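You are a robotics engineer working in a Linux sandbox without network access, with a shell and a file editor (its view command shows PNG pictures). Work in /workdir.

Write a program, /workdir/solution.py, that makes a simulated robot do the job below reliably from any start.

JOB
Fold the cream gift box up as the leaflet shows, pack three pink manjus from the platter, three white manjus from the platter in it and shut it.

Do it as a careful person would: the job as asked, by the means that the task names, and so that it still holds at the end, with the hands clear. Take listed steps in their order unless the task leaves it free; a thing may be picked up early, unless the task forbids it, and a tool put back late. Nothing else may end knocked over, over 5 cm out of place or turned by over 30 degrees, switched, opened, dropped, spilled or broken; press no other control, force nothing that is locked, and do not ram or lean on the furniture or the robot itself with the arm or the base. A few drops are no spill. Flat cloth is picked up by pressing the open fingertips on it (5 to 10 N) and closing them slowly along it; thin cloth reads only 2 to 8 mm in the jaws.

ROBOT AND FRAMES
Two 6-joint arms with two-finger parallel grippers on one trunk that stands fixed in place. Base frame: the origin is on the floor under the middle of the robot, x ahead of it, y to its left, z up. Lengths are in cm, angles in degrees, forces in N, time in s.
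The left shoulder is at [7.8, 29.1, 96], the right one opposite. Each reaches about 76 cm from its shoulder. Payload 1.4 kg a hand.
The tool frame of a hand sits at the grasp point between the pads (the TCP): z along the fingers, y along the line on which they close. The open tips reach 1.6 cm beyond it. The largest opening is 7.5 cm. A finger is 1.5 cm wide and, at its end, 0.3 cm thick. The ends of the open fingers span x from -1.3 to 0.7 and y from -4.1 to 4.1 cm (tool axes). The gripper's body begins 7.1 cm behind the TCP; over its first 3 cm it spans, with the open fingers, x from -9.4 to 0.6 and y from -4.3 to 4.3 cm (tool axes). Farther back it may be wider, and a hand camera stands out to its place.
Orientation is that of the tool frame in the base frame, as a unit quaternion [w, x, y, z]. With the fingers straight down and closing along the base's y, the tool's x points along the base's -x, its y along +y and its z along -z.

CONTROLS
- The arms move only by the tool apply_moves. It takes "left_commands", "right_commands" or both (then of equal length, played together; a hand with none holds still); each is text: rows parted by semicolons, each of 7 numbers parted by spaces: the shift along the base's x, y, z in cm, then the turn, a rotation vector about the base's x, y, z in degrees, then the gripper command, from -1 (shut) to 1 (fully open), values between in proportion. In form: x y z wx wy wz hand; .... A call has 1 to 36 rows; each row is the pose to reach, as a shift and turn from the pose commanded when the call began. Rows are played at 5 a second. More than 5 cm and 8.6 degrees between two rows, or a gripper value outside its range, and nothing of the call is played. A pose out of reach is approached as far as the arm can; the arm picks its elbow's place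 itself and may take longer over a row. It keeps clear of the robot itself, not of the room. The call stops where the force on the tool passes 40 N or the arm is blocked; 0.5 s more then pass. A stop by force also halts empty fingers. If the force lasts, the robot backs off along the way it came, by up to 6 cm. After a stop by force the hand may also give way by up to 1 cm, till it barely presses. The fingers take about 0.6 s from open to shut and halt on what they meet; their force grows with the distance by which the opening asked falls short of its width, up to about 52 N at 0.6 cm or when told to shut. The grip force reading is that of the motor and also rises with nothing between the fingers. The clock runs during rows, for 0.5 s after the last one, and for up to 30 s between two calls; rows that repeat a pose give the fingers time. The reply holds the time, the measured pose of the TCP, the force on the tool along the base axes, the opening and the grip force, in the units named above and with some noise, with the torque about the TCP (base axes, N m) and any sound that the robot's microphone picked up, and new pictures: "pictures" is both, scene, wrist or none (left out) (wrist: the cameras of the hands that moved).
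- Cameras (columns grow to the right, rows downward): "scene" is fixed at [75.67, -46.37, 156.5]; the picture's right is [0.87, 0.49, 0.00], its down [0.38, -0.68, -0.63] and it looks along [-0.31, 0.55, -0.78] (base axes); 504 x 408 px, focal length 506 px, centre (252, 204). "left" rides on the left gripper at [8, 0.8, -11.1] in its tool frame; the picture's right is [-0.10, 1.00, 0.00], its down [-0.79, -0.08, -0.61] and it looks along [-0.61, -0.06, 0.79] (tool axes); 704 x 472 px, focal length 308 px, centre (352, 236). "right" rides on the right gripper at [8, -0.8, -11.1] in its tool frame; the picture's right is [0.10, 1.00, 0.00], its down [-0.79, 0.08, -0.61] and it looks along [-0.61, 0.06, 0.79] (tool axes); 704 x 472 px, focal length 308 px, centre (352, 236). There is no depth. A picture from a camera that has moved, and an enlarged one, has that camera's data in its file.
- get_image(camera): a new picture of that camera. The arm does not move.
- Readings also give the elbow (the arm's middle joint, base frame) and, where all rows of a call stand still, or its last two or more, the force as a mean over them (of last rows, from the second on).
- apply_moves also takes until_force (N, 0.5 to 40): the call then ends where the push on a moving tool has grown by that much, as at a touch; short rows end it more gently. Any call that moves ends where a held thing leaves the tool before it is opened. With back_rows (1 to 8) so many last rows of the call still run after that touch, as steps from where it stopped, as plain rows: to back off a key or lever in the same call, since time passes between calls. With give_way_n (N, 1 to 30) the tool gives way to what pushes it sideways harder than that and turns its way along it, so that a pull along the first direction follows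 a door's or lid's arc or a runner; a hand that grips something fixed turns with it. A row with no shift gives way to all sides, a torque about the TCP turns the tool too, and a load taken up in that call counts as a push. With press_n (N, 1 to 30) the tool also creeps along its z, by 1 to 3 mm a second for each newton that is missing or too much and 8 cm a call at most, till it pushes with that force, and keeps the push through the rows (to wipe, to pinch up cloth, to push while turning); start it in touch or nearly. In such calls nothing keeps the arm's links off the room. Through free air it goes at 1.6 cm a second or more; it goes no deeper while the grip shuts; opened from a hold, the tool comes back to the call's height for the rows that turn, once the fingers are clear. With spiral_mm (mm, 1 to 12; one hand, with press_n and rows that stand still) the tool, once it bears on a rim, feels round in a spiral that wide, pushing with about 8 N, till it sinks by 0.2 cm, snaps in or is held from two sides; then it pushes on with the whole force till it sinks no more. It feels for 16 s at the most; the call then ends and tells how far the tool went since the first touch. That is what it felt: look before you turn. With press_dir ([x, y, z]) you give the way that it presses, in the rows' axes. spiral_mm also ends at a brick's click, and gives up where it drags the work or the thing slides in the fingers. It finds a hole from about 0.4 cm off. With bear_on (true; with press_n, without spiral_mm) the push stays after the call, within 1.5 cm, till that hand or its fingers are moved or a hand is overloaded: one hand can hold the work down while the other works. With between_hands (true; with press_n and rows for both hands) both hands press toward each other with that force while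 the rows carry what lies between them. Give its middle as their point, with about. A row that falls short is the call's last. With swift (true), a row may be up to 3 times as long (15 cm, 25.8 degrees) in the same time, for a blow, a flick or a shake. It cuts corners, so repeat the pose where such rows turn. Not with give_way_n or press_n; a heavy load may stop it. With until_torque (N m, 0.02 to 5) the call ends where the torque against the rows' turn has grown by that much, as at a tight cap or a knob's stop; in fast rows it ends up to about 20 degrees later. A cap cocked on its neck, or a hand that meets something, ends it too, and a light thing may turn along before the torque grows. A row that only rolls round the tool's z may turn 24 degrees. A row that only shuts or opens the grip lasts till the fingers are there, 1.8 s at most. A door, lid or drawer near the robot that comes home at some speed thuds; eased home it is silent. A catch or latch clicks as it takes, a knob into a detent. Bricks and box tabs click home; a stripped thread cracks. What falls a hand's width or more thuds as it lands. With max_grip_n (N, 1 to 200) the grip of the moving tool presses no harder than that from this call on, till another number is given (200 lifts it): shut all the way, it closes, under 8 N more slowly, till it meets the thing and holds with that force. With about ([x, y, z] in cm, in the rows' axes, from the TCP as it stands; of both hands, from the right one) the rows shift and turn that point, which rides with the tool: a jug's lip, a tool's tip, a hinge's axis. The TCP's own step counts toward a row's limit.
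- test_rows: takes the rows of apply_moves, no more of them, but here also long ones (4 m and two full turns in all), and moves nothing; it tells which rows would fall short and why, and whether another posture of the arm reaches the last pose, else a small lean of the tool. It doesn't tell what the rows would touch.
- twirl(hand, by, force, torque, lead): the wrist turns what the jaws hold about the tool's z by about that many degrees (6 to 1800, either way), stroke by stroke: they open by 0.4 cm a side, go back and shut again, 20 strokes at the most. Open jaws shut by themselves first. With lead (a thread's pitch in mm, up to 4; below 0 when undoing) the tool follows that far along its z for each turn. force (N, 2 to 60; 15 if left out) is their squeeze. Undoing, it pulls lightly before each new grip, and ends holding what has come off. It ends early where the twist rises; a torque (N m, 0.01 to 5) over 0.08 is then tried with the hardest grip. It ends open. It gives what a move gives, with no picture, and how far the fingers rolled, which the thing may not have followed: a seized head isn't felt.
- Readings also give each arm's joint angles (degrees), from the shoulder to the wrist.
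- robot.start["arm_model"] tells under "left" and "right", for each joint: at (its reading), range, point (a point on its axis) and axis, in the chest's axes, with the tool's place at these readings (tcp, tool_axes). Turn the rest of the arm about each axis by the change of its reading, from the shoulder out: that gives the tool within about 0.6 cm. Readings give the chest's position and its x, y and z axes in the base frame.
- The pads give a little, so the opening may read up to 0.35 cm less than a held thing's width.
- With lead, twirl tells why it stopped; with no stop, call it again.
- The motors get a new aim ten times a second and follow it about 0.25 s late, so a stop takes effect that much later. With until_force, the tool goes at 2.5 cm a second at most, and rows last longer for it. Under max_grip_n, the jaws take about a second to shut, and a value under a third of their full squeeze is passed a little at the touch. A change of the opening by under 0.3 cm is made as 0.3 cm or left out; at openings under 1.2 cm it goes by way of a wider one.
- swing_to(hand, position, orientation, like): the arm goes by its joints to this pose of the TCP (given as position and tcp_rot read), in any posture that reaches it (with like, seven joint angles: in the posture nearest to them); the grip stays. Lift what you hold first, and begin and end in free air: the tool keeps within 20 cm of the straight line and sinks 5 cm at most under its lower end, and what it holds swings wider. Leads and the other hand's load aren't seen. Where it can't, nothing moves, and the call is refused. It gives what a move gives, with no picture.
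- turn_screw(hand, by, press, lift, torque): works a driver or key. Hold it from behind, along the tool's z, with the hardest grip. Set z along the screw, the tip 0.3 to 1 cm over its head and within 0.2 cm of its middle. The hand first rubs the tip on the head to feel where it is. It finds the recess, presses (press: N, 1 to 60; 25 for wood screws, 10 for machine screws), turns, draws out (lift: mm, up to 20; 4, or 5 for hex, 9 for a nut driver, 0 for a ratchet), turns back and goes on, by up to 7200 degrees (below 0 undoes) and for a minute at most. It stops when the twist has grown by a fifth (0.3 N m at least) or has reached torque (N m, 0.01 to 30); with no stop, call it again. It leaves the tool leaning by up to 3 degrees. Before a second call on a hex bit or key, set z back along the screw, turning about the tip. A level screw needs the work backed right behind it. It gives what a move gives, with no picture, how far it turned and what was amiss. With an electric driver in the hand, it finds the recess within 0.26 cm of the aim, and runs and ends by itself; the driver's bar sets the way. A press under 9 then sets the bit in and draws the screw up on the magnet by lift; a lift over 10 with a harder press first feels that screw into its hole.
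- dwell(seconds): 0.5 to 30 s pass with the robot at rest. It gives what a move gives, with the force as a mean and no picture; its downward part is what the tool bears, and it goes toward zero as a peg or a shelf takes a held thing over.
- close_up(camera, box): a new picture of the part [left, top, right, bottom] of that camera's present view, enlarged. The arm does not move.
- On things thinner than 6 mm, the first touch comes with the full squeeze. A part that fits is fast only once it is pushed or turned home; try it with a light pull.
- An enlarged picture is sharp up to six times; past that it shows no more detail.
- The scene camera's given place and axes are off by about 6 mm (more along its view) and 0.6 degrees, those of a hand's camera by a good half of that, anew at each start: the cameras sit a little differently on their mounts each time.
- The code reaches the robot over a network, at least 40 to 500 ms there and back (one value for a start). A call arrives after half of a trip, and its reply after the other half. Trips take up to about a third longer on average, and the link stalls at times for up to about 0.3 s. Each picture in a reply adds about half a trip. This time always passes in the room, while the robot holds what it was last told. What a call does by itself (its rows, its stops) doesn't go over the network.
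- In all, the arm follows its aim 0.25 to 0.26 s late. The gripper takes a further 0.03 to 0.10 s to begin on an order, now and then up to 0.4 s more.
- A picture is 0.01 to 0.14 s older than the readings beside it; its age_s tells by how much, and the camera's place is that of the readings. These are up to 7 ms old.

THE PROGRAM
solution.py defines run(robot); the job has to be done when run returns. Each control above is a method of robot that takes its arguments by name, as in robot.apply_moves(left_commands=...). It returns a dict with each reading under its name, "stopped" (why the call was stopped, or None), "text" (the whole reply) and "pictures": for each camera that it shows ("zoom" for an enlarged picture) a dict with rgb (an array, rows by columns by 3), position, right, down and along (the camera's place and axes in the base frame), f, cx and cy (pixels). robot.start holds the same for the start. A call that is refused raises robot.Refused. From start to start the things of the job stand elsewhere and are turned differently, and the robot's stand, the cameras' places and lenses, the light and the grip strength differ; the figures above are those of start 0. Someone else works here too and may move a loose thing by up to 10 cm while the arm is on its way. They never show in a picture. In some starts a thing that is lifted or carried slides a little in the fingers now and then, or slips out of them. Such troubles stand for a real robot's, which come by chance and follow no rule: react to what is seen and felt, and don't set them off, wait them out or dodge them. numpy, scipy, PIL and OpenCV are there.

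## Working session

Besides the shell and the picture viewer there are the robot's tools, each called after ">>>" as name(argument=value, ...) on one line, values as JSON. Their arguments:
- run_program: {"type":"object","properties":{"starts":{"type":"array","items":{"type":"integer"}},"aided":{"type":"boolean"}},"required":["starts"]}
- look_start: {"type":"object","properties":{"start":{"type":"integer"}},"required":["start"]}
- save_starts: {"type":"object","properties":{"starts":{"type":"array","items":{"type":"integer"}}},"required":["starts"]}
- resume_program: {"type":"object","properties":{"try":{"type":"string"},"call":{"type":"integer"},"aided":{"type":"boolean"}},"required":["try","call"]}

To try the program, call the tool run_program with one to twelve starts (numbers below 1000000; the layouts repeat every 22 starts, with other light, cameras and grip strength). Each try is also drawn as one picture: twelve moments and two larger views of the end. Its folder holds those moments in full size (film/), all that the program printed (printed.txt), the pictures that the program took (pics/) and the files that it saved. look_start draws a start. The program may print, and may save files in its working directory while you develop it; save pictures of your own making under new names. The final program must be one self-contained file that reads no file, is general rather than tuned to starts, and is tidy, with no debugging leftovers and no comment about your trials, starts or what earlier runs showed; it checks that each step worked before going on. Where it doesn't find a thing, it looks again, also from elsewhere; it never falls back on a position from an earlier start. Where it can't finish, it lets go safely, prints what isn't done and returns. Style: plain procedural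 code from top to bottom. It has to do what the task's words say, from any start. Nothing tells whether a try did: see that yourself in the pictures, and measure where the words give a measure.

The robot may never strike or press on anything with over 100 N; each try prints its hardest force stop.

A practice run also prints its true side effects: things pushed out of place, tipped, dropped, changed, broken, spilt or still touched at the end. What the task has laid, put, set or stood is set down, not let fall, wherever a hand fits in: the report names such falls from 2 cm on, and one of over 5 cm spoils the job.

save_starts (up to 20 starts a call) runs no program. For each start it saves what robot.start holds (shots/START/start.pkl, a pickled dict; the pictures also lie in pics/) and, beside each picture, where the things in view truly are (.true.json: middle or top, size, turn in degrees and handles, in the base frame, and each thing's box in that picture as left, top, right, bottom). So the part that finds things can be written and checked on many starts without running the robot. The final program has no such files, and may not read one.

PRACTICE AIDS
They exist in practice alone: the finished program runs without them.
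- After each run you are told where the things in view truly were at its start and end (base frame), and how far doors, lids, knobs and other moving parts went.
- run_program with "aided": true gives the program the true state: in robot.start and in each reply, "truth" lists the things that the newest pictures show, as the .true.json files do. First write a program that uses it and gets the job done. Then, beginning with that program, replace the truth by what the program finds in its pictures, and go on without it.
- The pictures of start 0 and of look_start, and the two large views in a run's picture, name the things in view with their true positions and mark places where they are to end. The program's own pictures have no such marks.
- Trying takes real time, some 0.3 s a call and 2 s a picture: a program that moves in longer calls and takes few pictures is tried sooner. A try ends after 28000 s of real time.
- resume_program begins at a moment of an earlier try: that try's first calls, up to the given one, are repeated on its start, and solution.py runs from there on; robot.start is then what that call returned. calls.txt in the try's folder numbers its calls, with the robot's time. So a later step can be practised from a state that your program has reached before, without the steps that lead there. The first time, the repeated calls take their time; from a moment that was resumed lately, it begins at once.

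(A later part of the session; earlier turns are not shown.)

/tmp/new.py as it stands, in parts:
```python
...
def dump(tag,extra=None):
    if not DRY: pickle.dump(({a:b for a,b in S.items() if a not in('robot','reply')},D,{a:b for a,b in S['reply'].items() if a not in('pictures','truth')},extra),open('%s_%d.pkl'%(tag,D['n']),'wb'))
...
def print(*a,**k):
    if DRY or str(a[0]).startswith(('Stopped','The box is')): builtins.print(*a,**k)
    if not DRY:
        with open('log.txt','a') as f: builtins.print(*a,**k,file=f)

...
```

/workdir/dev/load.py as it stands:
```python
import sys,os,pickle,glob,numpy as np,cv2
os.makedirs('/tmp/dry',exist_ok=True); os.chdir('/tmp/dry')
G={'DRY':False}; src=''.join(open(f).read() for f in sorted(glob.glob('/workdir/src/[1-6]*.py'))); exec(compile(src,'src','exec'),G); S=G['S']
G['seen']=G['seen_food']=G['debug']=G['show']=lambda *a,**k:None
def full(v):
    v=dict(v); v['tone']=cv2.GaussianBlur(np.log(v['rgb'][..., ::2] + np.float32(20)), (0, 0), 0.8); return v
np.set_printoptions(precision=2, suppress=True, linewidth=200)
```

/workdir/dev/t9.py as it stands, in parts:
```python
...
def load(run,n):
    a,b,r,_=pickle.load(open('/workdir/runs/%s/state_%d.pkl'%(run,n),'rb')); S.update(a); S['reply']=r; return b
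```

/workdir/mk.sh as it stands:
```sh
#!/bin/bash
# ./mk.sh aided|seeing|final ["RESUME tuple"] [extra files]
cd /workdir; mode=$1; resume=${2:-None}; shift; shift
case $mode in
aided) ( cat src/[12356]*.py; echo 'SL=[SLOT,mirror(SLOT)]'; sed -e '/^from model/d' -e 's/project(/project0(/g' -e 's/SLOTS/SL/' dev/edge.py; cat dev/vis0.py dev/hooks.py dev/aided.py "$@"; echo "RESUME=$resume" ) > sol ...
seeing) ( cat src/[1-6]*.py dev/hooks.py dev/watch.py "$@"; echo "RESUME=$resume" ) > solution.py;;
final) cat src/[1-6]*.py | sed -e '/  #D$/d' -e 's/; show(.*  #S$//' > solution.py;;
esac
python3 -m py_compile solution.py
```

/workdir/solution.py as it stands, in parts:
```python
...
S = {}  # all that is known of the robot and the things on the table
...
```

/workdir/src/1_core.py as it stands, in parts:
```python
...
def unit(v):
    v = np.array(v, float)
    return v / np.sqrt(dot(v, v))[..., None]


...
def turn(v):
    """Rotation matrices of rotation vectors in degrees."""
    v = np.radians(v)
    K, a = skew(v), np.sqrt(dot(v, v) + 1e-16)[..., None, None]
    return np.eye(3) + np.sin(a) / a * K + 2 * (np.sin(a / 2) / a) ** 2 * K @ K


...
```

```bash
cd /workdir && cat dev/x_hyb.py /tmp/last1.py; cat dev/watch.py; cat dev/hooks.py; ls dev
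```

```text
# resume a final-build try with the calibration of a survey-only run: RESUME=(state file, steps, slipped colour or None)
def resumed(robot,steps):
    a,b,r,_=pickle.load(open('/workdir/runs/'+RESUME[0],'rb'))
    S.update({k:a[k] for k in ('cal','mount','scene','things','back','front','mounts','manjus','box')}); D.update(b); D['shown']={}; D['n']=1000
    for h in HANDS: restart(h); S['unsure'].add(h); S['grip'][h]=S['reply'][h+'_finger_gap']*(S['reply'][h+'_finger_gap']>0.3)
    for h in HANDS: reset_command(h)
    call('get_image',camera='scene')
    t=D['T']['box']; e0=D['e0']
    S['box']=np.array(t['centre'])-e0,turn([0,0,t['yaw']])
    S['angle']={k:v['now'] for k,v in D['T'].items() if 'now' in v and k in PANELS}; print('truth',S['angle'])
    S['angle'].update(LOCKED,**{k:86 for k in('rbe','lbe') if S['angle'].get(k,0)<30}); S['fixed']=set(LOCKED)
    old=S['manjus']; S['manjus']=[]
    for x in D['M']:
        at=np.array(x['centre'])-e0*[1,1,0]; print('manju',x['name'],(at-S['box'][0])@S['box'][1])
        S['manjus'].append(dict(colour=x['name'].split()[0],at=at,seen=True,packed=bool(in_box(at))))
    if RESUME[2]:
        slots=[W(x,y,1.7) for row in SLOTS.values() for x,y in row]
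        off=[m for m in S['manjus'] if m['packed'] and np.linalg.norm(slots-m['at'],axis=1).min()>1.5]
        for m in off: S['manjus']=[k for k in S['manjus'] if k is not m]
        while len(S['manjus'])<6: S['manjus'].append(dict(colour=RESUME[2],at=S['things']['platter'][0]+1.8*UP,seen=False,packed=False))
    look()
    return RESUME[1] if isinstance(RESUME[1],list) else steps[RESUME[1]:]
LAST=1

# ======== logs against the truth, and checkpoints
T0=time.time()
def small(view): return {k:v for k,v in view.items() if k not in('tone','picture')}
def seen(kind,view,creases,res,guess):
    box,a,q=res; n=D['n']; b=D['T'].get('box'); o=box[0]@BEARING; s=''
    if b and b['n']==n:
        e=np.array(b['centre'])-box[0]; D.setdefault('e0',e); s=f"e{(e-D['e0'])[:2].round(1)} {b['yaw']-rotvec(box[1])[2]:.0f}"
    tr={k:v['now'] for k,v in D['T'].items() if 'now' in v and v['n']==n}
    if kind=='look' or q<0.65:
        print(re.sub(' +',' ',f" = [{n}] {kind} u{o[0]:.1f} v{o[1]:.1f} {rotvec(box[1])[2]:.0f} q{q:.2f} {s}"),*[f"{k}{a.get(k,0):.0f}"+(f"/{tr[k]:.0f}" if k in tr and abs(tr[k]-a.get(k,0))>2.5 else '') for k in PANELS if k in creases or abs(a.get(k,0)-S['angle'].get(k,0))>2.5 or abs(tr.get(k,a.get(k,0))-a.get(k,0))>4])
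    pickle.dump(dict(kind=kind,view=small(view),creases=creases,prior=dict(S['angle']),guess=guess,res=res,truth=tr,tbox=b if b and b['n']==n else None),open('v_%d.pkl'%n,'wb'))
def seen_food(view,found,h=None):
    e0=D.get('e0',np.zeros(3))*[1,1,0]; M=D['M']
    err=[min([np.linalg.norm(x['centre']-e0-m['at']) for x in M if m['colour'] in x['name']]+[9]) for m in found]
    if h or len(found)<sum(not m['packed'] for m in S['manjus']) or max(err+[0])>0.8 or not S['manjus']: print('   food',D['n'],h or '',np.round(err,1),np.round([m['score'] for m in found]))
    if h or S['angle'].get('bw',0)>10 or not S['manjus']: pickle.dump(dict(view=small(view),M=M,e0=e0,h=h,S={k:S[k] for k in('box','things','manjus','angle')}),open('f_%d.pkl'%D['n'],'wb'))
def checkpoint(): dump('state'); print('   @',D['n'],'cpu %d wall %d'%(time.process_time(),time.time()-T0))
if DRY:
    def look(*c): S['angle']={k:np.float64(v+S['dice'].normal()) for k,v in S['angle'].items()}
    def confirm_box(): pass
    def sight_lid(e): return e
    _sp=push_platter
    def push_platter(*a):
        c=S['things']['platter'][0]; _sp(*a); d=S['things']['platter'][0]-c
        for m in S['manjus']:
            if not m['packed']: m['at']=m['at']+d
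    def glance(box,c): return box,S['angle'],1
    def sight_manju(h,m): return m['at']
    def survey():
        S['box']=tbox(); S['manjus']=[dict(colour=x['name'].split()[0],at=np.array(x['centre']),seen=True,packed=False) for x in D['M']]
        c=np.mean([m['at'] for m in S['manjus']],0); S['things']['platter']=(np.array([c[0],c[1],72.4]),BEARING,PLATTER)
        pic=S['robot'].start['pictures']['scene']; globals()['scene_view']=lambda: view_of(pic,*given(pic)); find_bounds()
        print('front',S['front'],'true',(c@BEARING)[1]-24,'back',S['back'])
        park(*HANDS)
        for h in HANDS:
            n=0
            for st in STANCES:
                for w in over_blank(h,*st) if n<5 else (): travel(h,w['p'],w['R'],7.5); n+=1
            print('views',h,n); park(h)

# ======== dev helpers
import pickle, os, glob, time
from collections import Counter
np.set_printoptions(precision=2, suppress=True, linewidth=200)
D={'n':0,'T':{},'M':[],'shown':{}}
DRY=globals().get('DRY',False)
_call=call
def note(r):
    t=r.get('truth')
    if t:
        for x in t:
            if 'manju' in x['name']: continue
            k=x['name'].replace('cream gift box','').strip() or 'box'
            if 'now' in x: k=''.join(w[0] for w in k.split())
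            D['T'][k]=dict(x,n=D['n'])
        D['M']=[x for x in t if 'manju' in x['name']]
def call(name,**k):
    r=_call(name,**k); D['n']+=1; note(r)
    if name not in ('close_up','get_image'):
        for l in r['text'].split('\n'):
            if l and not l.startswith(('clock','left_','right_','chest','left joints allow','right joints allow','stops so far')): print('   #',D['n'],l[:200])
    return r
def dump(tag,extra=None):
    if not DRY: pickle.dump(({a:b for a,b in S.items() if a not in('robot','reply')},D,{a:b for a,b in S['reply'].items() if a not in('pictures','truth')},extra),open('%s_%d.pkl'%(tag,D['n']),'wb'))
def resumed(robot,steps):
    if not RESUME or (robot.start['clock']<1 and not DRY): note(robot.start); return steps[:globals().get('LAST',9)]
    for run,n,first in RESUME if isinstance(RESUME,list) else [RESUME]:
        a,b,r,_=pickle.load(open(glob.glob('/workdir/runs/%s/'%run)[0]+'state_%d.pkl'%n,'rb'))
        if np.abs(np.subtract(r['right_joint angles'],robot.start['right_joint angles'])).max()<0.5 and abs(r['clock']-robot.start['clock'])<8: break
    S.update(a); D.update(b); D['shown']={}
    if DRY: S['reply']=r
    return first if isinstance(first,list) else steps[first:]
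def tbox():
    b=D['T']['box']; return np.array([b['centre'][0],b['centre'][1],72.0]),turn([0,0,b['yaw']])
def angles():
    return ' '.join(f"{k}={v['now']:.0f}" for k,v in D['T'].items() if 'now' in v and v['n']==D['n'] and abs(v['now']-D['shown'].get(k,0))>0.9 and not D['shown'].update({k:v['now']}))
def show(tag='',hands=HANDS):
    if DRY: return
    r=S['reply']; o,B=S['box']; s=f"[{D['n']}] {tag}"
    for h in hands:
        p,R=pose(h); a,Ra=aim(h)
        s+=f" {h[0].upper()} {(B.T@(p-o)).round(1)} e{(B.T@(p-a)).round(1)} F{(B.T@r[h+'_contact_force']).round(0)} g{r[h+'_finger_gap']:.1f}"
    b=D['T'].get('box')
    print(re.sub(' +',' ',s).replace('[ ','['),angles(),(f"box{(B.T@(np.array(b['centre'])-o)).round(1)[:2]}{b['yaw']-rotvec(B)[2]:.0f}" if b and b['n']==D['n'] else ''))
def debug(what,*os):
    o,B=S['box']
    print(re.sub(' +',' ',' > '+what+' '+' '.join(f"{a['hand'][0]} c{a['cost']:.1f} {a['why'][1]}{a['why'][0]:.1f} p{(B.T@(a['path'][0]['p']-o)).round(0)} z{(B.T@a['path'][0]['R'][:,2]).round(1)[:2]}" for a in os)).replace('[ ','['),'ap%.1f'%apart(os[0]['balls'],os[1]['balls'][:,-3:]).min() if len(os)>1 and what!='pack' else '')
_ranked=ranked
def ranked(options, enough=1.5, keep=200):
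    out=_ranked(options, enough, keep)
    if not out and DRY and globals().get('WHYALL'):
        c=Counter(); best={}
        for cost,h,path,touch in options[:600]:
            WHY[0]=(0,'reach'); r,_=rate(h,path,touch); k=h[0]+':'+WHY[0][1]; c[k]+=1; best[k]=max(best.get(k,-99),r)
        print('   why',len(out),'of',len(options),*[f'{k} n{n} {best[k]:.1f};' for k,n in c.most_common(6)])
    return out
import builtins
def print(*a,**k):
    if DRY or str(a[0]).startswith(('Stopped','The box is')): builtins.print(*a,**k)
    if not DRY:
        with open('log.txt','a') as f: builtins.print(*a,**k,file=f)
aided.py
alldry.sh
an1.py
an10.py
an11.py
an12.py
an13.py
an14.py
an2.py
an3.py
an4.py
an5.py
an6.py
an7.py
an8.py
an9.py
ask.py
body.py
boxfk.py
cal0.py
core.py
devlib.py
dry.py
e0.py
e1.py
e10.py
e11.py
e12.py
e13.py
e14.py
e15.py
e16.py
e17.py
e18.py
e19.py
e2.py
e20.py
e21.py
e3.py
e4.py
e5.py
e6.py
e7.py
e8.py
e9.py
ed.py
edge.py
f1.py
f2.py
f3.py
f4.py
f5.py
f6.py
f7.py
f8.py
f8_ok.py
fv.py
hooks.py
kin.py
lg.sh
lib0.py
load.py
model.py
rect.py
room.py
t1.py
t2.py
t3.py
t4.py
t5.py
t6.py
t7.py
t8.py
t9.py
tt.py
vis0.py
vt.py
watch.py
why.py
x_block.py
x_drag.py
x_flat.py
x_hyb.py
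x_press.py
x_roll.py
x_rows.py
```

```bash
cd /workdir && sed -n 1,146p src/4_see.py; sed -n 340,392p src/4_see.py; cat dev/fv.py; ls runs/*/f_*.pkl | wc -l
```

```text
# ---------------------------------------------------------------- pictures

def project(view, points):
    d = (points - view['eye']) @ view['axes']
    return view['f'] * d[..., :2] / np.maximum(d[..., 2:], 1) + view['centre']


def given(picture):
    """The camera's axes and place as the robot tells them."""
    axes = np.c_[picture['right'], picture['down'], picture['along']]
    return Rotation.from_matrix(axes).as_matrix(), np.array(picture['position'], float)


def view_of(picture, axes, eye):
    """A picture with its camera, the tones of its red and blue, and a mask of what the robot leaves free."""
    rgb = picture['rgb']
    tone = cv2.GaussianBlur(np.log(rgb[..., ::2] + np.float32(20)), (0, 0), 0.8)
    return dict(rgb=rgb, tone=tone, free=np.ones(rgb.shape[:2], np.uint8), axes=axes, eye=eye,
                size=np.array(rgb.shape[1::-1]), f=picture['f'], centre=np.array([picture['cx'], picture['cy']]) - 0.5)


def scale_at(view, point):
    """Pixels to a cm."""
    return view['f'] / np.maximum((point - view['eye']) @ view['axes'][:, 2], 1)


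def scene_view(points=None, margin=3.0):
    """A new view of the scene camera, enlarged round the points if there are any."""
    if points is None:
        picture = call('get_image', camera='scene')['pictures']['scene']
    else:
        size, pixels = S['scene']['size'], project(S['scene'], points)
        low, high = np.clip([pixels.min(0), pixels.max(0)], 0, size)
        half = size * np.clip(np.max(((high - low) / 2 + margin * scale_at(S['scene'], points[0])) / size), 0.14, 0.5)
        middle = np.clip((low + high) / 2, half, size - half)
        picture = call('close_up', camera='scene', box=[int(v) for v in (*(middle - half), *(middle + half))])['pictures']['zoom']
    return masked(view_of(picture, S['scene']['axes'], S['scene']['eye']))


def masked(view):
    """Leave out of a view what the crossbar and the arms may hide."""
    free = np.ones_like(view['free'])
    corners = project(view, BAR[0] + (BAR[1] + 0.7) * list(product((-1, 1), repeat=3)))
    cv2.fillConvexPoly(free, cv2.convexHull(corners.astype(np.int32)), 0)
    for h in HANDS:
        shoulder, elbow = true_chain(h, joints(h))[2][1:3]
        centres = np.r_[balls(h, joints(h), S['reply'][h + '_finger_gap']), np.linspace(shoulder, elbow, 6)]
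        for centre, radius in zip(centres, np.r_[RADII, [4.5] * 6]):
            if (centre - view['eye']) @ view['axes'][:, 2] > 10:
                x, y = project(view, centre)
                cv2.circle(free, (int(x), int(y)), int((1.1 * radius + 0.7) * scale_at(view, centre)), 0, -1)
    return dict(view, free=free)


def sample(view, layer, points):
    """A layer of the view at the pixels that show the points; zero outside the picture."""
    pixels = project(view, points).astype(np.float32)
    return cv2.remap(view[layer], pixels.reshape(-1, pixels.shape[-2], 2), None, cv2.INTER_NEAREST).astype(float)


def hand_view(h):
    """A new view of a hand's camera, without its dark fingers."""
    picture = call('get_image', camera=h)['pictures'][h]
    view = view_of(picture, *camera_pose(h, joints(h)))
    dark = cv2.morphologyEx((view['rgb'].max(2) < 95).astype(np.uint8), cv2.MORPH_OPEN, np.ones((9, 9)))
    return dict(view, free=1 - cv2.dilate(dark, np.ones((7, 7))), picture=picture, joints=joints(h))


# ---------------------------------------------------------------- matching outlines

def edge_maps(view, reach):
    """For eight directions: how much more of an edge runs within reach of each pixel than round about."""
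    gx, gy = (cv2.Sobel(view['tone'], -1, *order) / 8 for order in ((1, 0), (0, 1)))
    disc = cv2.getStructuringElement(cv2.MORPH_ELLIPSE, (2 * int(0.7 * reach) + 1,) * 2)
    maps = []
    for c, s in turn(np.outer(np.arange(8) * 22.5, UP))[:, :2, 0].tolist():
        clear = np.maximum(((c * gx + s * gy) ** 2 - 4 * (c * gy - s * gx) ** 2).sum(-1), 0)
        clear = cv2.GaussianBlur(clear / (clear + 0.03 ** 2) * view['free'], (0, 0), 0.8)
        near = cv2.GaussianBlur(cv2.dilate(clear, disc), (0, 0), 0.5 * reach)
        maps.append((near - 0.15 - 0.7 * cv2.blur(near, (int(20 + 6 * reach),) * 2)) * view['free'])
    return np.pad(maps, ((0, 0), (1, 1), (1, 1)))


def support(view, maps, points, steps, shifts=np.zeros((1, 3))):
    """The length of an outline, in cm, that the picture bears out less what it denies, for each shift of it."""
    run = project(view, points + steps) - project(view, points)
    direction = np.round(np.arctan2(run[:, 0], -run[:, 1]) * 8 / np.pi).astype(int) % 8
    pixels = np.clip(project(view, points + shifts[:, None]) + 1.5, 0, np.array(maps.shape[:0:-1]) - 1).astype(int)
    return maps[direction, pixels[..., 1], pixels[..., 0]] @ (np.hypot(*run.T) / scale_at(view, points))


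def grid(span, step):
    marks = step * np.arange(-round(span / step), round(span / step) + 1)
    return np.array([(x, y, 0) for x in marks for y in marks])


def locate(view, outline, place, span, swing, step):
    """The place and axes, within span and swing of those given, at which an outline fits the picture best."""
    maps, shifts, found = edge_maps(view, max(1.5, step * scale_at(view, place[0]))), grid(span, step), []
    for yaw in 4 * step * np.arange(-round(swing / 4 / step), round(swing / 4 / step) + 1):
        axes = turn(yaw * UP) @ place[1]
        scores = support(view, maps, *outline((place[0], axes)), shifts)
        found.append((scores.max(), (place[0] + shifts[scores.argmax()], axes)))
    return max(found, key=lambda o: o[0])[1]


def refine(view, drawn, spread, ranges):
    """Fit unknowns to the nearest edges; returns them, and the share of the outline in sight that fits.

    drawn(x) gives pixels on the outline, pixels a step further along it, whether the picture has to darken
    to the right of it, and whether it is in sight."""
    x = np.zeros(len(spread))
    for reach in ranges:
        pixels, ahead, darkens, shown = drawn(x)
        shown = shown & np.all((pixels > 2) & (pixels < view['size'] - 3), 1)
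        shown[shown] = view['free'][tuple(pixels[shown].astype(int).T[::-1])]
        if shown.sum() < 8:
            return x, 0.0
        pixels, run = pixels[shown], (ahead - pixels)[shown]
        normal, offsets = unit(run[:, ::-1] * [-1, 1] + 1e-9), np.arange(-reach - 1, reach + 1.1, 0.5)
        line = (pixels[:, None] + offsets[:, None] * normal[:, None]).astype(np.float32)
        tone = cv2.remap(view['tone'], line, None, cv2.INTER_LINEAR, borderMode=cv2.BORDER_REPLICATE)
        fall = tone[:, :-2] - tone[:, 2:]
        slope = np.where(darkens[shown, None], fall @ [0.4, 1.0], np.hypot(fall[..., 0], fall[..., 1]))
        slope = slope * cv2.remap(view['free'], line, None, cv2.INTER_NEAREST)[:, 1:-1]
        before, here, after = slope[:, :-2], slope[:, 1:-1], slope[:, 2:]
        peaks = here * (here > before) * (here >= after) * (here > 0.025)
        rank = peaks / (peaks + 0.1) * np.exp(-0.5 * (offsets[2:-2] / reach) ** 2)
        pick = np.arange(len(pixels)), rank.argmax(1)
        error = offsets[2:-2][pick[1]] + 0.25 * (after - before)[pick] / np.maximum(2 * here - before - after, 1e-6)[pick]
        error = np.where(rank[pick] > 0, error, 99)
        J = np.stack([dot(drawn(x + 0.02 * d)[0][shown] - pixels, normal) / 0.02 for d in np.diag(spread)], 1)
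        noise, change = max(0.5, reach / 4), np.zeros(len(x))
        for _ in range(6):
            weight = rank[pick] / (1 + ((error - J @ change) / noise) ** 2) / (3 * noise) ** 2
            change = np.linalg.solve(J.T @ (weight[:, None] * J) + np.eye(len(x)), J.T @ (weight * error) - x / spread)
        x = x + change * spread
    return x, np.mean(np.abs(error - J @ change) < 1.2)


def shifted(place, x):
    return place[0] + [x[0], x[1], 0], turn(x[2] * UP) @ place[1]




def in_box(point):
    x, y, z = (point - S['box'][0]) @ S['box'][1]
    return abs(x) < 10 and abs(y) < 7.5 and z < 5


def pinkness(rgb):
    return (rgb[..., 0] + rgb[..., 2] - 2 * rgb[..., 1]) / (rgb.sum(-1) + 30)


def platter_edges(view, place, grown=(0, 0)):
    """The platter's outline: its foot on the camera's side and its top on the others."""
    points, steps = map(np.array, zip(*along_outline(PLATTER[:2] * [(1, 1), (-1, 1), (-1, -1), (1, -1)])))
    points, steps = points * (1 + np.r_[grown, 0] / PLATTER) @ place[1].T, steps @ place[1].T
    far = dot(cross(steps, UP), view['eye'] - place[0] - points) < 0
    return place[0] + points + np.outer(far, 2 * PLATTER[2] * UP), -steps


def find_platter(view, place, span, swing, settled=False):
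    """Find the platter round a place. Where its edge may be mistaken, a settled place yields only to a clear shift."""
    known, place = place[0], locate(view, lambda place: platter_edges(view, place), place, span, swing, 0.5)
    every = np.ones(len(platter_edges(view, place)[0]), bool)
    x, fit = refine(view, lambda x: draw(view, *platter_edges(view, shifted(place, x), x[3:]), every, every),
                    np.array([0.5, 0.5, 2, 0.3, 0.3]), (8, 5, 3, 2))
    centre, axes = shifted(place, x)
    if fit > 0.5 and (not settled or np.linalg.norm(centre - known) > 2):
        S['things']['platter'] = centre + PLATTER[2] * UP, axes, PLATTER + np.r_[x[3:], 0]
    return fit > 0.5


def manju_edges(view, centre):
    """The outline of a manju as the camera sees it."""
    axes = frame(centre - view['eye'], view['axes'][:, 0])
    around = turn(np.outer(np.arange(0, 360, 9), UP))[..., 0] @ axes.T
    level = np.hypot(around[:, 0], around[:, 1]) + 1e-6
    radius, height = MANJU[np.argmax(np.c_[level, around[:, 2]] @ MANJU.T, 1)].T
    return centre + around * [1, 1, 0] * (radius / level)[:, None] + np.outer(height, UP), 0.35 * cross(around, axes[:, 2])


def resting(view, point):
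    """Where on the line of sight through a point a manju's middle is when it lies on what is there."""
    def at(height):
        return point + (view['eye'] - point) * (TABLE + height + 1.4 - point[2]) / (view['eye'] - point)[2]

    centre, axes, half = S['things']['platter']
    if np.all(np.abs((at(0.8) - centre) @ axes)[:2] < half[:2] + 0.5):
        return at(0.8)
    return at(0.3 if panel_at(card()[0], (at(0.3) - S['box'][0]) @ S['box'][1]) != 255 else 0)


def find_manjus(view, centre, span, shaded=False, least=4.0):
    """The manjus that a view shows round a point, the clearest first. In a hand's shadow the outline alone counts."""
exec(open('/workdir/dev/t9.py').read())
ims=[]
import sys
for run,n in [a.split(':') for a in sys.argv[1:]]:
    d=pickle.load(open('/workdir/runs/%s/f_%s.pkl'%(run,n),'rb')); v=full(d['view']); im=v['rgb'].copy()
    for m in d['S']['manjus']:
        if not m['packed']:
            for p in G['project'](v,G['manju_edges'](v,m['at'])[0])[::2]: cv2.circle(im,(int(p[0]),int(p[1])),1,(0,255,0),-1)
    ims.append(cv2.resize(im,(int(im.shape[1]*380/im.shape[0]),380)))
rows=[np.hstack(ims[i:i+2]) for i in range(0,len(ims),2)]; w=max(r.shape[1] for r in rows)
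cv2.imwrite('/workdir/view/a.png',np.vstack([np.pad(r,((0,0),(0,w-r.shape[1]),(0,0))) for r in rows])[...,::-1])
1037
```

```bash
cd /workdir && grep -n -A32 "^def persist" src/*.py; sed -n '/^def look(/,/^def place_box/p' src/4_see.py; cat runs/115_start133/pics/936_zoom.json; ls runs/115_start133 | head; grep -n "" runs/115_start133/calls.txt | sed -n 425,530p | awk '{printf "%s %s %s | ", $1,$2,$4} END{print ""}'
```

```text
src/5_fold.py:5:def persist(what, done, step, creases, place=None, tries=7):
src/5_fold.py-6-    """Repeat a step, each time a little differently, until a look at the box shows that it has worked."""
src/5_fold.py-7-    cramped = 0
src/5_fold.py-8-    for attempt in range(tries + 1):
src/5_fold.py-9-        if done():
src/5_fold.py-10-            return
src/5_fold.py-11-        if attempt == tries:
src/5_fold.py-12-            raise Trouble('could not ' + what)
src/5_fold.py-13-        if place:
src/5_fold.py-14-            S['attempt'], S['cramped'] = attempt, cramped
src/5_fold.py-15-            place()
src/5_fold.py-16-        S['attempt'] = attempt
src/5_fold.py-17-        try:
src/5_fold.py-18-            step()
src/5_fold.py-19-        except Trouble as trouble:
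src/5_fold.py-20-            print('Trying to %s: %s' % (what, trouble))
src/5_fold.py-21-            cramped += isinstance(trouble, NoRoom)
src/5_fold.py-22-            withdraw()
src/5_fold.py-23-        S['attempt'] = 0
src/5_fold.py-24-        look(*creases)
src/5_fold.py-25-
src/5_fold.py-26-
src/5_fold.py-27-def angle(name):
src/5_fold.py-28-    return S['angle'].get(name, 0.0)
src/5_fold.py-29-
src/5_fold.py-30-
src/5_fold.py-31-def finger(R, toward, point, gap, push, **state):
src/5_fold.py-32-    """A waypoint that puts the tip of one finger, the one that lies in the direction given, at a point."""
src/5_fold.py-33-    return way(point - np.sign(R[:, 1] @ toward) * gap / 2 * R[:, 1], R, gap, push, **state)
src/5_fold.py-34-
src/5_fold.py-35-
src/5_fold.py-36-def holds(spots, path, force, states=()):
src/5_fold.py-37-    """Ways for a hand to press the card down at one of the spots while the path is played."""
def look(*creases):
    """Find the box and the angles of its creases anew: where it should be, else round about; and then the food."""
    found = []
    for attempt, enough in enumerate((0.7, 0.6, 0.55, 0.45)):
        if attempt > 1:
            park(*HANDS, aside=attempt - 2.0)
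        box = S['box']
        if attempt:
            view = scene_view()
            box = locate(view, lambda place: [v[::2] for v in box_outline(view, place, S['angle'], family(creases))],
                         box, 8 + 6 * attempt, 60, 0.7)
        found.append(glance(box, creases))
        box, angles, fit = max(found, key=lambda o: o[2])
        if fit > enough:
            place_box(box)
            S['angle'] = angles
            look_at_food()
            checkpoint()  #D
            return
    raise Trouble('the box is not to be seen')


def place_box(box):
{"position": [83.79, -45.77, 147.32], "right": [0.7672, 0.6414, 0.0], "down": [0.4477, -0.5355, -0.7161], "along": [-0.4593, 0.5494, -0.698], "f": 1317.9, "cx": 159.5, "cy": -88.1, "age_s": 0.137}calls.txt
film
film.png
pics
printed.txt
solution.py
425:425 1146.0 apply_moves | 426:426 1151.2 apply_moves | 427:427 1152.2 apply_moves | 428:428 1152.3 get_image | 429:429 1157.8 apply_moves | 430:430 1159.8 apply_moves | 431:431 1162.0 apply_moves | 432:432 1162.1 close_up | 433:433 1163.3 close_up | 434:434 1163.6 close_up | 435:435 1163.9 close_up | 436:436 1164.2 close_up | 437:437 1164.4 close_up | 438:438 1164.7 close_up | 439:439 1164.9 close_up | 440:440 1165.2 close_up | 441:441 1165.4 close_up | 442:442 1165.7 close_up | 443:443 1171.7 apply_moves | 444:444 1172.7 apply_moves | 445:445 1172.8 get_image | 446:446 1177.3 apply_moves | 447:447 1183.6 apply_moves | 448:448 1184.6 apply_moves | 449:449 1184.8 get_image | 450:450 1189.4 apply_moves | 451:451 1193.0 apply_moves | 452:452 1194.0 apply_moves | 453:453 1194.2 get_image | 454:454 1198.0 apply_moves | 455:455 1203.2 apply_moves | 456:456 1204.2 apply_moves | 457:457 1204.4 get_image | 458:458 1209.9 apply_moves | 459:459 1216.9 apply_moves | 460:460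 1218.1 apply_moves | 461:461 1218.2 get_image | 462:462 1219.8 apply_moves | 463:463 1221.2 apply_moves | 464:464 1225.4 apply_moves | 465:465 1230.4 apply_moves | 466:466 1230.5 close_up | 467:467 1232.7 apply_moves | 468:468 1233.7 apply_moves | 469:469 1234.7 apply_moves | 470:470 1236.1 apply_moves | 471:471 1237.8 apply_moves | 472:472 1240.0 apply_moves | 473:473 1245.2 apply_moves | 474:474 1245.3 close_up | 475:475 1246.4 close_up | 476:476 1246.7 close_up | 477:477 1247.0 close_up | 478:478 1247.3 close_up | 479:479 1247.5 close_up | 480:480 1247.8 close_up | 481:481 1248.1 close_up | 482:482 1248.3 close_up | 483:483 1248.6 close_up | 484:484 1248.8 close_up | 485:485 1253.4 apply_moves | 486:486 1254.4 apply_moves | 487:487 1254.5 get_image | 488:488 1259.1 apply_moves | 489:489 1264.0 apply_moves | 490:490 1265.0 apply_moves | 491:491 1265.1 get_image | 492:492 1270.3 apply_moves | 493:493 1274.0 apply_moves | 494:494 1275.0 apply_moves | 495:495 1275.1 get_image | 496:496 1278.9 apply_moves | 497:497 1284.2 apply_moves | 498:498 1285.2 apply_moves | 499:499 1285.3 get_image | 500:500 1290.7 apply_moves | 501:501 1292.8 apply_moves | 502:502 1295.0 apply_moves | 503:503 1295.1 close_up | 504:504 1296.2 close_up | 505:505 1296.6 close_up | 506:506 1296.9 close_up | 507:507 1297.1 close_up | 508:508 1297.4 close_up | 509:509 1297.7 close_up | 510:510 1297.9 close_up | 511:511 1298.2 close_up | 512:512 1298.5 close_up | 513:513 1298.7 close_up | 514:514 1304.7 apply_moves | 515:515 1305.7 apply_moves | 516:516 1305.8 get_image | 517:517 1310.4 apply_moves | 518:518 1317.1 apply_moves | 519:519 1318.1 apply_moves | 520:520 1318.2 get_image | 521:521 1323.3 apply_moves | 522:522 1326.9 apply_moves | 523:523 1327.9 apply_moves | 524:524 1328.1 get_image | 525:525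 1331.9 apply_moves | 526:526 1337.2 apply_moves | 527:527 1338.2 apply_moves | 528:528 1338.3 get_image | 529:529 1343.7 apply_moves | 530:530 1345.7 apply_moves | 
```

```bash
cd /workdir && cat dev/t9.py; grep -n "MANJU\b" src/*.py | head; grep -n -A3 "^MANJU" src/*.py; ls runs/*/f_*.pkl | cut -d/ -f2 | sort | uniq -c | awk '{printf "%s:%s ", $2,$1}'; echo; nproc; python3 - <<'E'
import json,glob,pickle
f=sorted(glob.glob('/workdir/shots/*/pics/*scene.true.json'))[0]
for x in json.load(open(f)) if isinstance(json.load(open(f)),list) else json.load(open(f)).values():
    if 'manju' in str(x): print(x); break
E
```

```text
exec(open('/workdir/dev/load.py').read())
def load(run,n):
    a,b,r,_=pickle.load(open('/workdir/runs/%s/state_%d.pkl'%(run,n),'rb')); S.update(a); S['reply']=r; return b
src/4_see.py:338:MANJU = np.array([(1.9, -1.4), (2.1, -1.1), (2.24, -0.75), (2.3, -0.35), (2.28, 0), (2.17, 0.35), (1.95, 0.7),
src/4_see.py:376:    radius, height = MANJU[np.argmax(np.c_[level, around[:, 2]] @ MANJU.T, 1)].T
src/4_see.py:338:MANJU = np.array([(1.9, -1.4), (2.1, -1.1), (2.24, -0.75), (2.3, -0.35), (2.28, 0), (2.17, 0.35), (1.95, 0.7),
src/4_see.py-339-                  (1.6, 1.0), (1.15, 1.23), (0.6, 1.37), (0, 1.4)])
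src/4_see.py-340-
src/4_see.py-341-
070_start0:1 070_start13:1 070_start8:1 071_start0:1 071_start13:1 071_start8:1 072_start0:1 072_start13:1 072_start5:1 072_start8:1 073_start0:1 073_start1:1 073_start13:1 073_start2:1 073_start20:1 073_start4:1 073_start6:1 073_start9:1 074_start0:1 074_start1:1 074_start16:1 074_start2:1 074_start20:1 074_start4:1 074_start6:1 074_start7:1 075_start0:34 075_start1:1 075_start16:1 075_start2:1 075_start20:1 075_start4:1 075_start6:1 075_start7:1 079_start21:1 079_start3:1 080_start16:31 080_start18:1 080_start2:29 080_start20:1 080_start3:1 080_start4:33 080_start7:1 080_start9:1 081_start7:1 082_start25:29 082_start27:23 082_start28:1 082_start29:21 082_start30:26 082_start31:1 082_start32:29 082_start33:23 082_start34:21 082_start35:26 082_start40:1 082_start43:23 087_start35:7 088_start35:1 089_start35:1 090_start30:15 091_start22:1 091_start23:15 091_start24:15 091_start26:63 091_start31:1 091_start36:20 091_start37:24 091_start38:17 091_start39:1 091_start41:18 091_start42:25 091_start43:28 095_start42:17 097_start44:15 097_start47:19 097_start48:15 097_start49:15 097_start50:19 097_start51:19 097_start52:19 097_start54:22 097_start55:17 097_start56:15 097_start57:20 097_start62:21 099_start106:21 099_start108:21 099_start22:17 099_start26:15 099_start31:1 099_start39:15 106_start31:26 107_start31:1 109_start31:1 111_start129:1 111_start138:1 112_start129:2 113_start129:4 114_start138:34 
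2
[{'name': 'cream gift box', 'centre': [40.8, 15.8, 72.1], 'size': [20.3, 15.3, 0.3], 'yaw': -46.0, 'tilt': 0, 'foot_top_z': [72.0, 72.3], 'box': [217, 149, 309, 233]}, {'name': 'pink manju', 'centre': [63.1, 0.9, 74.2], 'size': [4.6, 4.6, 2.8], 'yaw': -45.0, 'tilt': 0, 'foot_top_z': [72.8, 75.6], 'box': [315, 268, 340, 293]}, {'name': 'cream gift box inside', 'top': [40.9, 16.0, 72.3], 'size': [17.6, 11.6], 'yaw': -46.0}, {'name': 'pink manju', 'centre': [57.6, -4.6, 74.2], 'size': [4.6, 4.6, 2.8], 'yaw': -45.0, 'tilt': 0, 'foot_top_z': [72.8, 75.6], 'box': [275, 278, 300, 304]}, {'name': 'pink manju', 'centre': [52.1, -10.1, 74.2], 'size': [4.6, 4.6, 2.8], 'yaw': -45.0, 'tilt': 0, 'foot_top_z': [72.8, 75.6], 'box': [234, 289, 259, 315]}, {'name': 'white manju', 'centre': [57.8, -15.8, 74.2], 'size': [4.6, 4.6, 2.8], 'yaw': -45.0, 'tilt': 0, 'foot_top_z': [72.8, 75.6], 'box': [245, 328, 272, 356]}, {'name': 'white manju', 'centre': [63.3, -10.2, 74.2], 'size': [4.6, 4.6, 2.8], 'yaw': -45.0, 'tilt': 0, 'foot_top_z': [72.8, 75.6], 'box': [289, 317, 315, 344]}, {'name': 'white manju', 'centre': [68.8, -4.7, 74.2], 'size': [4.6, 4.6, 2.8], 'yaw': -45.0, 'tilt': 0, 'foot_top_z': [72.8, 75.6], 'box': [331, 306, 357, 332]}, {'name': 'cream gift box left front ear', 'centre': [24.6, 17.9, 72.1], 'handles': [[23.6, 15.6, 72.1]], 'moves': 'turns', 'axis': [-0.69, 0.72, 0.0], 'pivot': [26.6, 20.0, 72.1], 'now': -0.0, 'shut_open': [90.0, 0.0], 'box': [189, 146, 218, 166]}, {'name': 'cream gift box front wall', 'centre': [33.4, 8.8, 72.1], 'moves': 'turns', 'axis': [-0.69, 0.72, 0.0], 'pivot': [35.2, 10.5, 72.1], 'now': -0.0, 'shut_open': [90.0, 0.0], 'box': [194, 161, 237, 239]}, {'name': 'cream gift box wall top', 'centre': [31.3, 6.8, 72.1], 'moves': 'turns', 'axis': [-0.69, 0.72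, 0.0], 'pivot': [31.6, 7.0, 72.1], 'now': -0.0, 'shut_open': [90.0, 0.0], 'box': [192, 167, 212, 237]}, {'name': 'cream gift box left side', 'centre': [32.0, 25.0, 72.1], 'moves': 'turns', 'axis': [0.72, 0.69, 0.0], 'pivot': [33.7, 23.2, 72.1], 'now': 0.0, 'shut_open': [90.0, 0.0], 'box': [214, 134, 280, 161]}, {'name': 'cream gift box inner wall', 'centre': [29.3, 4.8, 72.1], 'handles': [[28.0, 3.6, 72.1]], 'moves': 'turns', 'axis': [-0.69, 0.72, 0.0], 'pivot': [31.1, 6.5, 72.1], 'now': -0.0, 'shut_open': [90.0, 0.0], 'box': [171, 167, 209, 242]}, {'name': 'cream gift box right front ear', 'centre': [42.2, -0.4, 72.1], 'handles': [[40.2, -1.7, 72.1]], 'moves': 'turns', 'axis': [-0.69, 0.72, 0.0], 'pivot': [44.3, 1.6, 72.1], 'now': -0.0, 'shut_open': [90.0, 0.0], 'box': [210, 233, 244, 256]}, {'name': 'cream gift box left back ear', 'centre': [39.3, 32.1, 72.1], 'handles': [[41.6, 32.8, 72.1]], 'moves': 'turns', 'axis': [0.69, -0.72, 0.0], 'pivot': [37.2, 30.1, 72.1], 'now': 0.0, 'shut_open': [90.0, 0.0], 'box': [275, 132, 304, 149]}, {'name': 'cream gift box back wall', 'centre': [48.2, 22.9, 72.1], 'moves': 'turns', 'axis': [0.69, -0.72, 0.0], 'pivot': [46.3, 21.1, 72.1], 'now': -0.0, 'shut_open': [90.0, 0.0], 'box': [282, 145, 333, 217]}]
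```

```bash
cd /workdir && ./mk.sh seeing None /tmp/last1.py
```

```text
(no output)
```

>>> run_program(starts=[133], aided=true)

```text
start 133: the program ran to its end; ended at 75 s after 46 calls; force stops 0; side effects: none; picture: runs/116_start133/film.png
truly, at the start (base frame, cm): cream gift box middle [37.8, 17.5, 72.1], turned -50.0 degrees; pink manju middle [48.6, -6.6, 74.2], turned -45.0 degrees; cream gift box inside top [38.0, 17.6, 72.3], turned -50.0 degrees; pink manju middle [54.1, -1.1, 74.2], turned -45.0 degrees; pink manju middle [59.6, 4.5, 74.2], turned -45.0 degrees; white manju middle [54.2, -12.2, 74.2], turned -45.0 degrees; white manju middle [65.3, -1.2, 74.2], turned -45.0 degrees; white manju middle [59.8, -6.7, 74.2], turned -45.0 degrees; cream gift box front wall middle [30.0, 10.9, 72.1], turned to -0.0 degrees (shut 90.0, open 0.0); cream gift box wall top middle [27.8, 9.1, 72.1], turned to -0.0 degrees (shut 90.0, open 0.0); cream gift box left front ear middle [21.8, 20.6, 72.1], turned to -0.0 degrees (shut 90.0, open 0.0); cream gift box inner wall middle [25.6, 7.2, 72.1], turned to -0.0 degrees (shut 90.0, open 0.0); cream gift box left side middle [29.6, 27.2, 72.1], turned to 0.0 degrees (shut 90.0, open 0.0); cream gift box right front ear middle [38.2, 1.2, 72.1], turned to -0.0 degrees (shut 90.0, open 0.0); cream gift box back wall middle [45.6, 24.1, 72.1], turned to -0.0 degrees (shut 90.0, open 0.0); cream gift box right side middle [46.0, 7.8, 72.1], turned to 0.0 degrees (shut 90.0, open 0.0)
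truly, at the end (base frame, cm): cream gift box middle [37.8, 17.5, 72.1], turned -50.0 degrees; pink manju middle [48.6, -6.6, 74.2], turned -45.0 degrees; cream gift box inside top [38.0, 17.6, 72.3], turned -50.0 degrees; pink manju middle [54.1, -1.1, 74.2], turned -45.0 degrees; pink manju middle [59.6, 4.5, 74.2], turned -45.0 degrees; white manju middle [54.2, -12.2, 74.2], turned -45.0 degrees; white manju middle [65.3, -1.2, 74.2], turned -45.0 degrees; white manju middle [59.8, -6.7, 74.2], turned -45.0 degrees; cream gift box left back ear middle [37.4, 33.8, 72.1], turned to 0.0 degrees (shut 90.0, open 0.0); cream gift box left lid wing middle [45.8, 39.5, 72.1], turned to 0.0 degrees (shut 90.0, open 0.0); cream gift box left side middle [29.6, 27.2, 72.1], turned to 0.0 degrees (shut 90.0, open 0.0); cream gift box left front ear middle [21.8, 20.6, 72.1], turned to -0.0 degrees (shut 90.0, open 0.0); cream gift box back wall middle [45.6, 24.1, 72.1], turned to -0.0 degrees (shut 90.0, open 0.0); cream gift box lid middle [53.1, 30.4, 72.1], turned to 0.0 degrees (shut 90.0, open 0.0); cream gift box lid flap middle [60.1, 36.4, 72.1], turned to 0.0 degrees (shut 90.0, open 0.0); gift box leaflet middle [67.5, 46.3, 85.3], turned -45.0 degrees
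truly, parts that move: cream gift box front wall turns from 90 (shut) to 0 (open) degrees: -0 at the start, -0 to -0 on the way, -0 at the end; cream gift box wall top turns from 90 (shut) to 0 (open) degrees: -0 at the start, -0 to -0 on the way, -0 at the end; cream gift box left front ear turns from 90 (shut) to 0 (open) degrees: -0 at the start, -0 to -0 on the way, -0 at the end; cream gift box inner wall turns from 90 (shut) to 0 (open) degrees: -0 at the start, -0 to -0 on the way, -0 at the end; cream gift box left side turns from 90 (shut) to 0 (open) degrees: 0 at the start, 0 to 0 on the way, 0 at the end; cream gift box right front ear turns from 90 (shut) to 0 (open) degrees: -0 at the start, -0 to -0 on the way, -0 at the end; cream gift box back wall turns from 90 (shut) to 0 (open) degrees: -0 at the start, -0 to -0 on the way, -0 at the end; cream gift box right side turns from 90 (shut) to 0 (open) degrees: 0 at the start, 0 to 0 on the way, 0 at the end
The box is folded, packed and shut.
```

```bash
cd /workdir && cp bak/solution_115.py solution.py && ls runs/116_start133/*.pkl; cat dev/load.py; grep -n "def full" -A6 dev/*.py | head -20
cat > dev/u1.py <<'E'
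exec(open('/workdir/dev/t9.py').read())
import json,glob
from PIL import Image
st=sorted(glob.glob('/workdir/runs/116_start133/state_*.pkl'))[-1]
D=load('116_start133',int(st.split('_')[-1][:-4])); print('e0',D['e0'])
def pic(f):
    j=json.load(open(f[:-4]+'.json')); j['rgb']=np.array(Image.open(f).convert('RGB')); return j
S['box']=np.array([36.5,8.2,72.1])-D['e0'],G['turn']([0,0,-50.])
true=np.array([45.3,-3.3,73.4])-D['e0']*[1,1,0]
for n in (931,932,934,940):
    v=G['view_of'](pic('/workdir/runs/115_start133/pics/%d_zoom.png'%n),S['scene']['axes'],S['scene']['eye'])
    f=G['find_manjus'](v,true,4,shaded=True)
    for m in f: 
        top=G['sample'](v,'rgb',m['at']+0.3*G['UP']+G['grid'](0.9,0.3))[0]
        print(n,m['colour'],(m['at']-true).round(2),round(m['score'],1),m['rgb'],G['pinkness'](m['rgb']).round(3),top[:,1].std().round(1))
    print('  strict',[(m['colour'],(m['at']-true).round(1)) for m in G['find_manjus'](v,true,4)])
E
python3 dev/u1.py
```

```text
runs/116_start133/cal_41.pkl
runs/116_start133/f_6.pkl
runs/116_start133/state_46.pkl
runs/116_start133/v_45.pkl
import sys,os,pickle,glob,numpy as np,cv2
os.makedirs('/tmp/dry',exist_ok=True); os.chdir('/tmp/dry')
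G={'DRY':False}; src=''.join(open(f).read() for f in sorted(glob.glob('/workdir/src/[1-6]*.py'))); exec(compile(src,'src','exec'),G); S=G['S']
G['seen']=G['seen_food']=G['debug']=G['show']=lambda *a,**k:None
def full(v):
    v=dict(v); v['tone']=cv2.GaussianBlur(np.log(v['rgb'][..., ::2] + np.float32(20)), (0, 0), 0.8); return v
np.set_printoptions(precision=2, suppress=True, linewidth=200)
dev/load.py:5:def full(v):
dev/load.py-6-    v=dict(v); v['tone']=cv2.GaussianBlur(np.log(v['rgb'][..., ::2] + np.float32(20)), (0, 0), 0.8); return v
dev/load.py-7-np.set_printoptions(precision=2, suppress=True, linewidth=200)
e0 [-0.06 -0.35  0.1 ]
931 white [-0.23  0.56  0.3 ] 6.5 [249. 229. 183.] -0.038 4.2
  strict [('white', array([-0.2,  0.6,  0.3]))]
932 white [-0.23  0.57  0.3 ] 6.3 [246. 225. 178.] -0.038 4.4
  strict [('white', array([-0.2,  0.6,  0.3]))]
934 white [-0.22  0.57  0.3 ] 6.5 [248. 228. 181.] -0.039 4.6
  strict [('white', array([-0.2,  0.6,  0.3]))]
940 white [-0.22  0.58  0.3 ] 7.0 [249. 228. 182.] -0.036 4.4
  strict [('white', array([-0.2,  0.6,  0.3]))]
```

```bash
cd /workdir && cat > dev/u2.py <<'E'
exec(open('/workdir/dev/t9.py').read())
import json,glob,time
from PIL import Image
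from multiprocessing import Pool
UP=G['UP']; turn=G['turn']; unit=G['unit']
def flank(view,place):
    near=unit((view['eye']-place)*[1,1,0])
    ring=2.25*turn(np.outer(np.arange(-40,41,10),UP))@near
    return np.concatenate([place+ring+z*UP for z in (-0.5,-0.2,0.1)])
def cands(view,centre,span,least=4.0):
    maps=G['edge_maps'](view,max(1.5,0.2*G['scale_at'](view,centre))); out=[]
    tile=min(span,4); shifts=G['grid'](tile,0.2)
    middles=centre+G['grid'](2*tile*np.ceil((span-tile)/tile/2),2*tile)
    scores=np.concatenate([G['support'](view,maps,*G['manju_edges'](view,m),shifts) for m in middles])
    places=(middles[:,None]+shifts).reshape(-1,3)
    while scores.max()>least:
        place=places[scores.argmax()]; s=scores.max(); scores=scores*(np.linalg.norm(places-place,axis=1)>3)
        top=G['sample'](view,'rgb',place+0.3*UP+G['grid'](0.9,0.3))[0]; fl=G['sample'](view,'rgb',flank(view,place))[0]
        out.append(dict(place=place,score=s,top=np.median(top,0),tsd=top[:,1].std(),fl=np.median(fl,0),fsd=fl[:,1].std()))
    return out
def one(f):
    d=pickle.load(open(f,'rb')); v=full(d['view']); S.update(d['S'])
    if d['h']:
        v['free'][:]=1
        todo=[m for m in d['S']['manjus'] if not m['packed']] or d['S']['manjus']
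        if not todo: return []
        m=min(todo,key=lambda m:np.linalg.norm(G['project'](v,m['at'])-v['centre']-[0,40])); c=cands(v,m['at'],2.0)
    else:
        ray=v['axes']@np.r_[(v['size']/2-v['centre'])/v['f'],1]; c=cands(v,v['eye']+ray*(74.2-v['eye'][2])/ray[2],12)
    for x in c:
        dd=[(np.linalg.norm(G['project'](v,np.array(t['centre'])-d['e0'])-G['project'](v,x['place']))/G['scale_at'](v,x['place']),t) for t in d['M']]
        e,t=min(dd,key=lambda o:o[0]) if dd else (9,None)
        x.update(f=f,h=d['h'],e=e,label=t['name'].split()[0] if e<1.2 else 'junk',tilt=t.get('tilt') if t else None)
    return c
if __name__=='__main__':
    fs=sorted(glob.glob('/workdir/runs/*/f_*.pkl'))
    with Pool(2) as p: res=sum(p.map(one,fs,chunksize=8),[])
    pickle.dump(res,open('/tmp/cands.pkl','wb')); print(len(res))
    D=load('116_start133',46)
    true=np.array([45.3,-3.3,73.4])-D['e0']*[1,1,0]
    for n in (931,932,934,940):
        f='/workdir/runs/115_start133/pics/%d_zoom.png'%n
        j=json.load(open(f[:-4]+'.json')); j['rgb']=np.array(Image.open(f).convert('RGB'))
        v=G['view_of'](j,S['scene']['axes'],S['scene']['eye'])
        for x in cands(v,true+0.5*UP,12): print(n,(x['place']-true).round(1),round(x['score'],1),x['top'],x['fl'],round(x['fsd'],1),G['pinkness'](x['fl']).round(3))
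E
time OMP_NUM_THREADS=1 python3 dev/u2.py
```

```text
2205
931 [ 9.  -8.6  0.5] 6.7 [248. 241. 224.] [170. 150. 124.] 22.2 -0.013
931 [-0.2  0.6  0.5] 6.4 [249. 229. 181.] [193. 117. 123.] 18.1 0.177
932 [-0.2  0.6  0.5] 6.2 [245. 225. 178.] [191. 114. 121.] 15.7 0.184
932 [-10.4   9.6   0.5] 4.8 [248. 173. 185.] [135.  73.  76.] 16.9 0.207
934 [-0.2  0.6  0.5] 6.3 [248. 228. 181.] [196. 120. 125.] 16.4 0.172
934 [-10.4   9.6   0.5] 5.0 [249. 173. 188.] [138.  75.  79.] 17.1 0.208
940 [ 9.  -8.6  0.5] 7.6 [249. 240. 225.] [170. 150. 124.] 21.8 -0.013
940 [-0.2  0.6  0.5] 6.7 [247. 226. 180.] [187. 111. 120.] 17.0 0.19
real	0m57.114s
user	1m26.552s
sys	0m8.896s
```

```bash
cd /workdir && cat > dev/u3.py <<'E'
import pickle,numpy as np
np.set_printoptions(precision=3, suppress=True, linewidth=200)
R=pickle.load(open('/tmp/cands.pkl','rb'))
pk=lambda c:(c[0]+c[2]-2*c[1])/(c.sum()+30)
P=lambda v:np.percentile(v,[0,1,5,50,95,99,100])
for hand in (0,1):
  for lab in ('pink','white','junk'):
    r=[x for x in R if bool(x['h'])==hand and x['label']==lab]
    if not r: continue
    print('hand' if hand else 'scene',lab,len(r),'tilts',sorted({x['tilt'] for x in r if x['tilt']}) if lab!='junk' else '')
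    print('  top pinkness  ',P([pk(x['top']) for x in r]))
    print('  flank pinkness',P([pk(x['fl']) for x in r]))
    print('  top b/r       ',P([x['top'][2]/(x['top'][0]+1) for x in r]))
    print('  flank b/r     ',P([x['fl'][2]/(x['fl'][0]+1) for x in r]))
    print('  ratio         ',P([x['top'][2]/(x['top'][0]+1)/((x['fl'][2]+1)/(x['fl'][0]+1)) for x in r]))
    print('  fsd/g         ',P([x['fsd']/(x['fl'][1]+1) for x in r]))
    print('  flank r       ',P([x['fl'][0] for x in r]))
E
python3 dev/u3.py
```

```text
scene pink 612 tilts [20, 30]
  top pinkness   [0.077 0.087 0.096 0.14  0.162 0.171 0.187]
  flank pinkness [-0.022  0.064  0.156  0.184  0.215  0.232  0.245]
  top b/r        [0.635 0.67  0.687 0.773 0.871 0.898 0.922]
  flank b/r      [0.493 0.537 0.569 0.646 0.735 0.765 0.776]
  ratio          [1.056 1.069 1.096 1.171 1.33  1.393 1.424]
  fsd/g          [0.045 0.126 0.155 0.22  0.321 0.538 0.889]
  flank r        [ 63.    98.11 104.55 136.   178.45 198.12 208.  ]
scene white 1198 tilts []
  top pinkness   [-0.028 -0.026 -0.023 -0.011 -0.001  0.006  0.01 ]
  flank pinkness [-0.055 -0.037 -0.029 -0.013  0.002  0.006  0.016]
  top b/r        [0.765 0.792 0.819 0.903 0.987 1.019 1.043]
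  flank b/r      [0.622 0.651 0.685 0.796 0.903 0.927 0.946]
  ratio          [1.001 1.026 1.051 1.126 1.232 1.277 1.336]
  fsd/g          [0.032 0.067 0.109 0.159 0.229 0.25  0.259]
  flank r        [ 97.   106.   120.   150.   195.15 215.   225.  ]
scene junk 113 tilts 
  top pinkness   [-0.024 -0.024 -0.017  0.113  0.142  0.144  0.148]
  flank pinkness [-0.034 -0.034 -0.023  0.158  0.199  0.207  0.209]
  top b/r        [0.719 0.72  0.739 0.843 0.957 0.995 1.004]
  flank b/r      [0.569 0.58  0.587 0.719 0.877 0.915 0.923]
  ratio          [1.054 1.059 1.089 1.154 1.271 1.303 1.341]
  fsd/g          [0.076 0.08  0.08  0.167 0.245 0.297 0.302]
  flank r        [118.   120.   124.4  149.   194.   200.52 202.  ]
hand pink 83 tilts [30]
  top pinkness   [0.01  0.06  0.095 0.182 0.21  0.23  0.239]
  flank pinkness [0.072 0.099 0.155 0.211 0.258 0.278 0.289]
  top b/r        [0.436 0.445 0.465 0.645 0.839 0.899 0.915]
  flank b/r      [0.352 0.4   0.443 0.527 0.655 0.795 0.914]
  ratio          [0.845 0.936 0.964 1.184 1.385 1.439 1.459]
  fsd/g          [0.109 0.116 0.163 0.326 0.551 0.664 0.815]
  flank r        [ 53.    54.64  63.2   82.   163.7  246.8  255.  ]
hand white 199 tilts []
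  top pinkness   [-0.045 -0.036 -0.026 -0.01   0.002  0.016  0.028]
  flank pinkness [-0.051 -0.041 -0.036 -0.01   0.014  0.025  0.098]
  top b/r        [0.591 0.644 0.732 0.87  0.965 1.017 1.043]
  flank b/r      [0.452 0.632 0.658 0.764 0.885 0.91  0.953]
  ratio          [0.869 0.967 1.005 1.103 1.221 1.248 1.268]
  fsd/g          [0.085 0.099 0.14  0.266 0.387 0.491 0.865]
  flank r        [ 24.    54.5   65.9  106.   200.2  230.06 240.  ]
```

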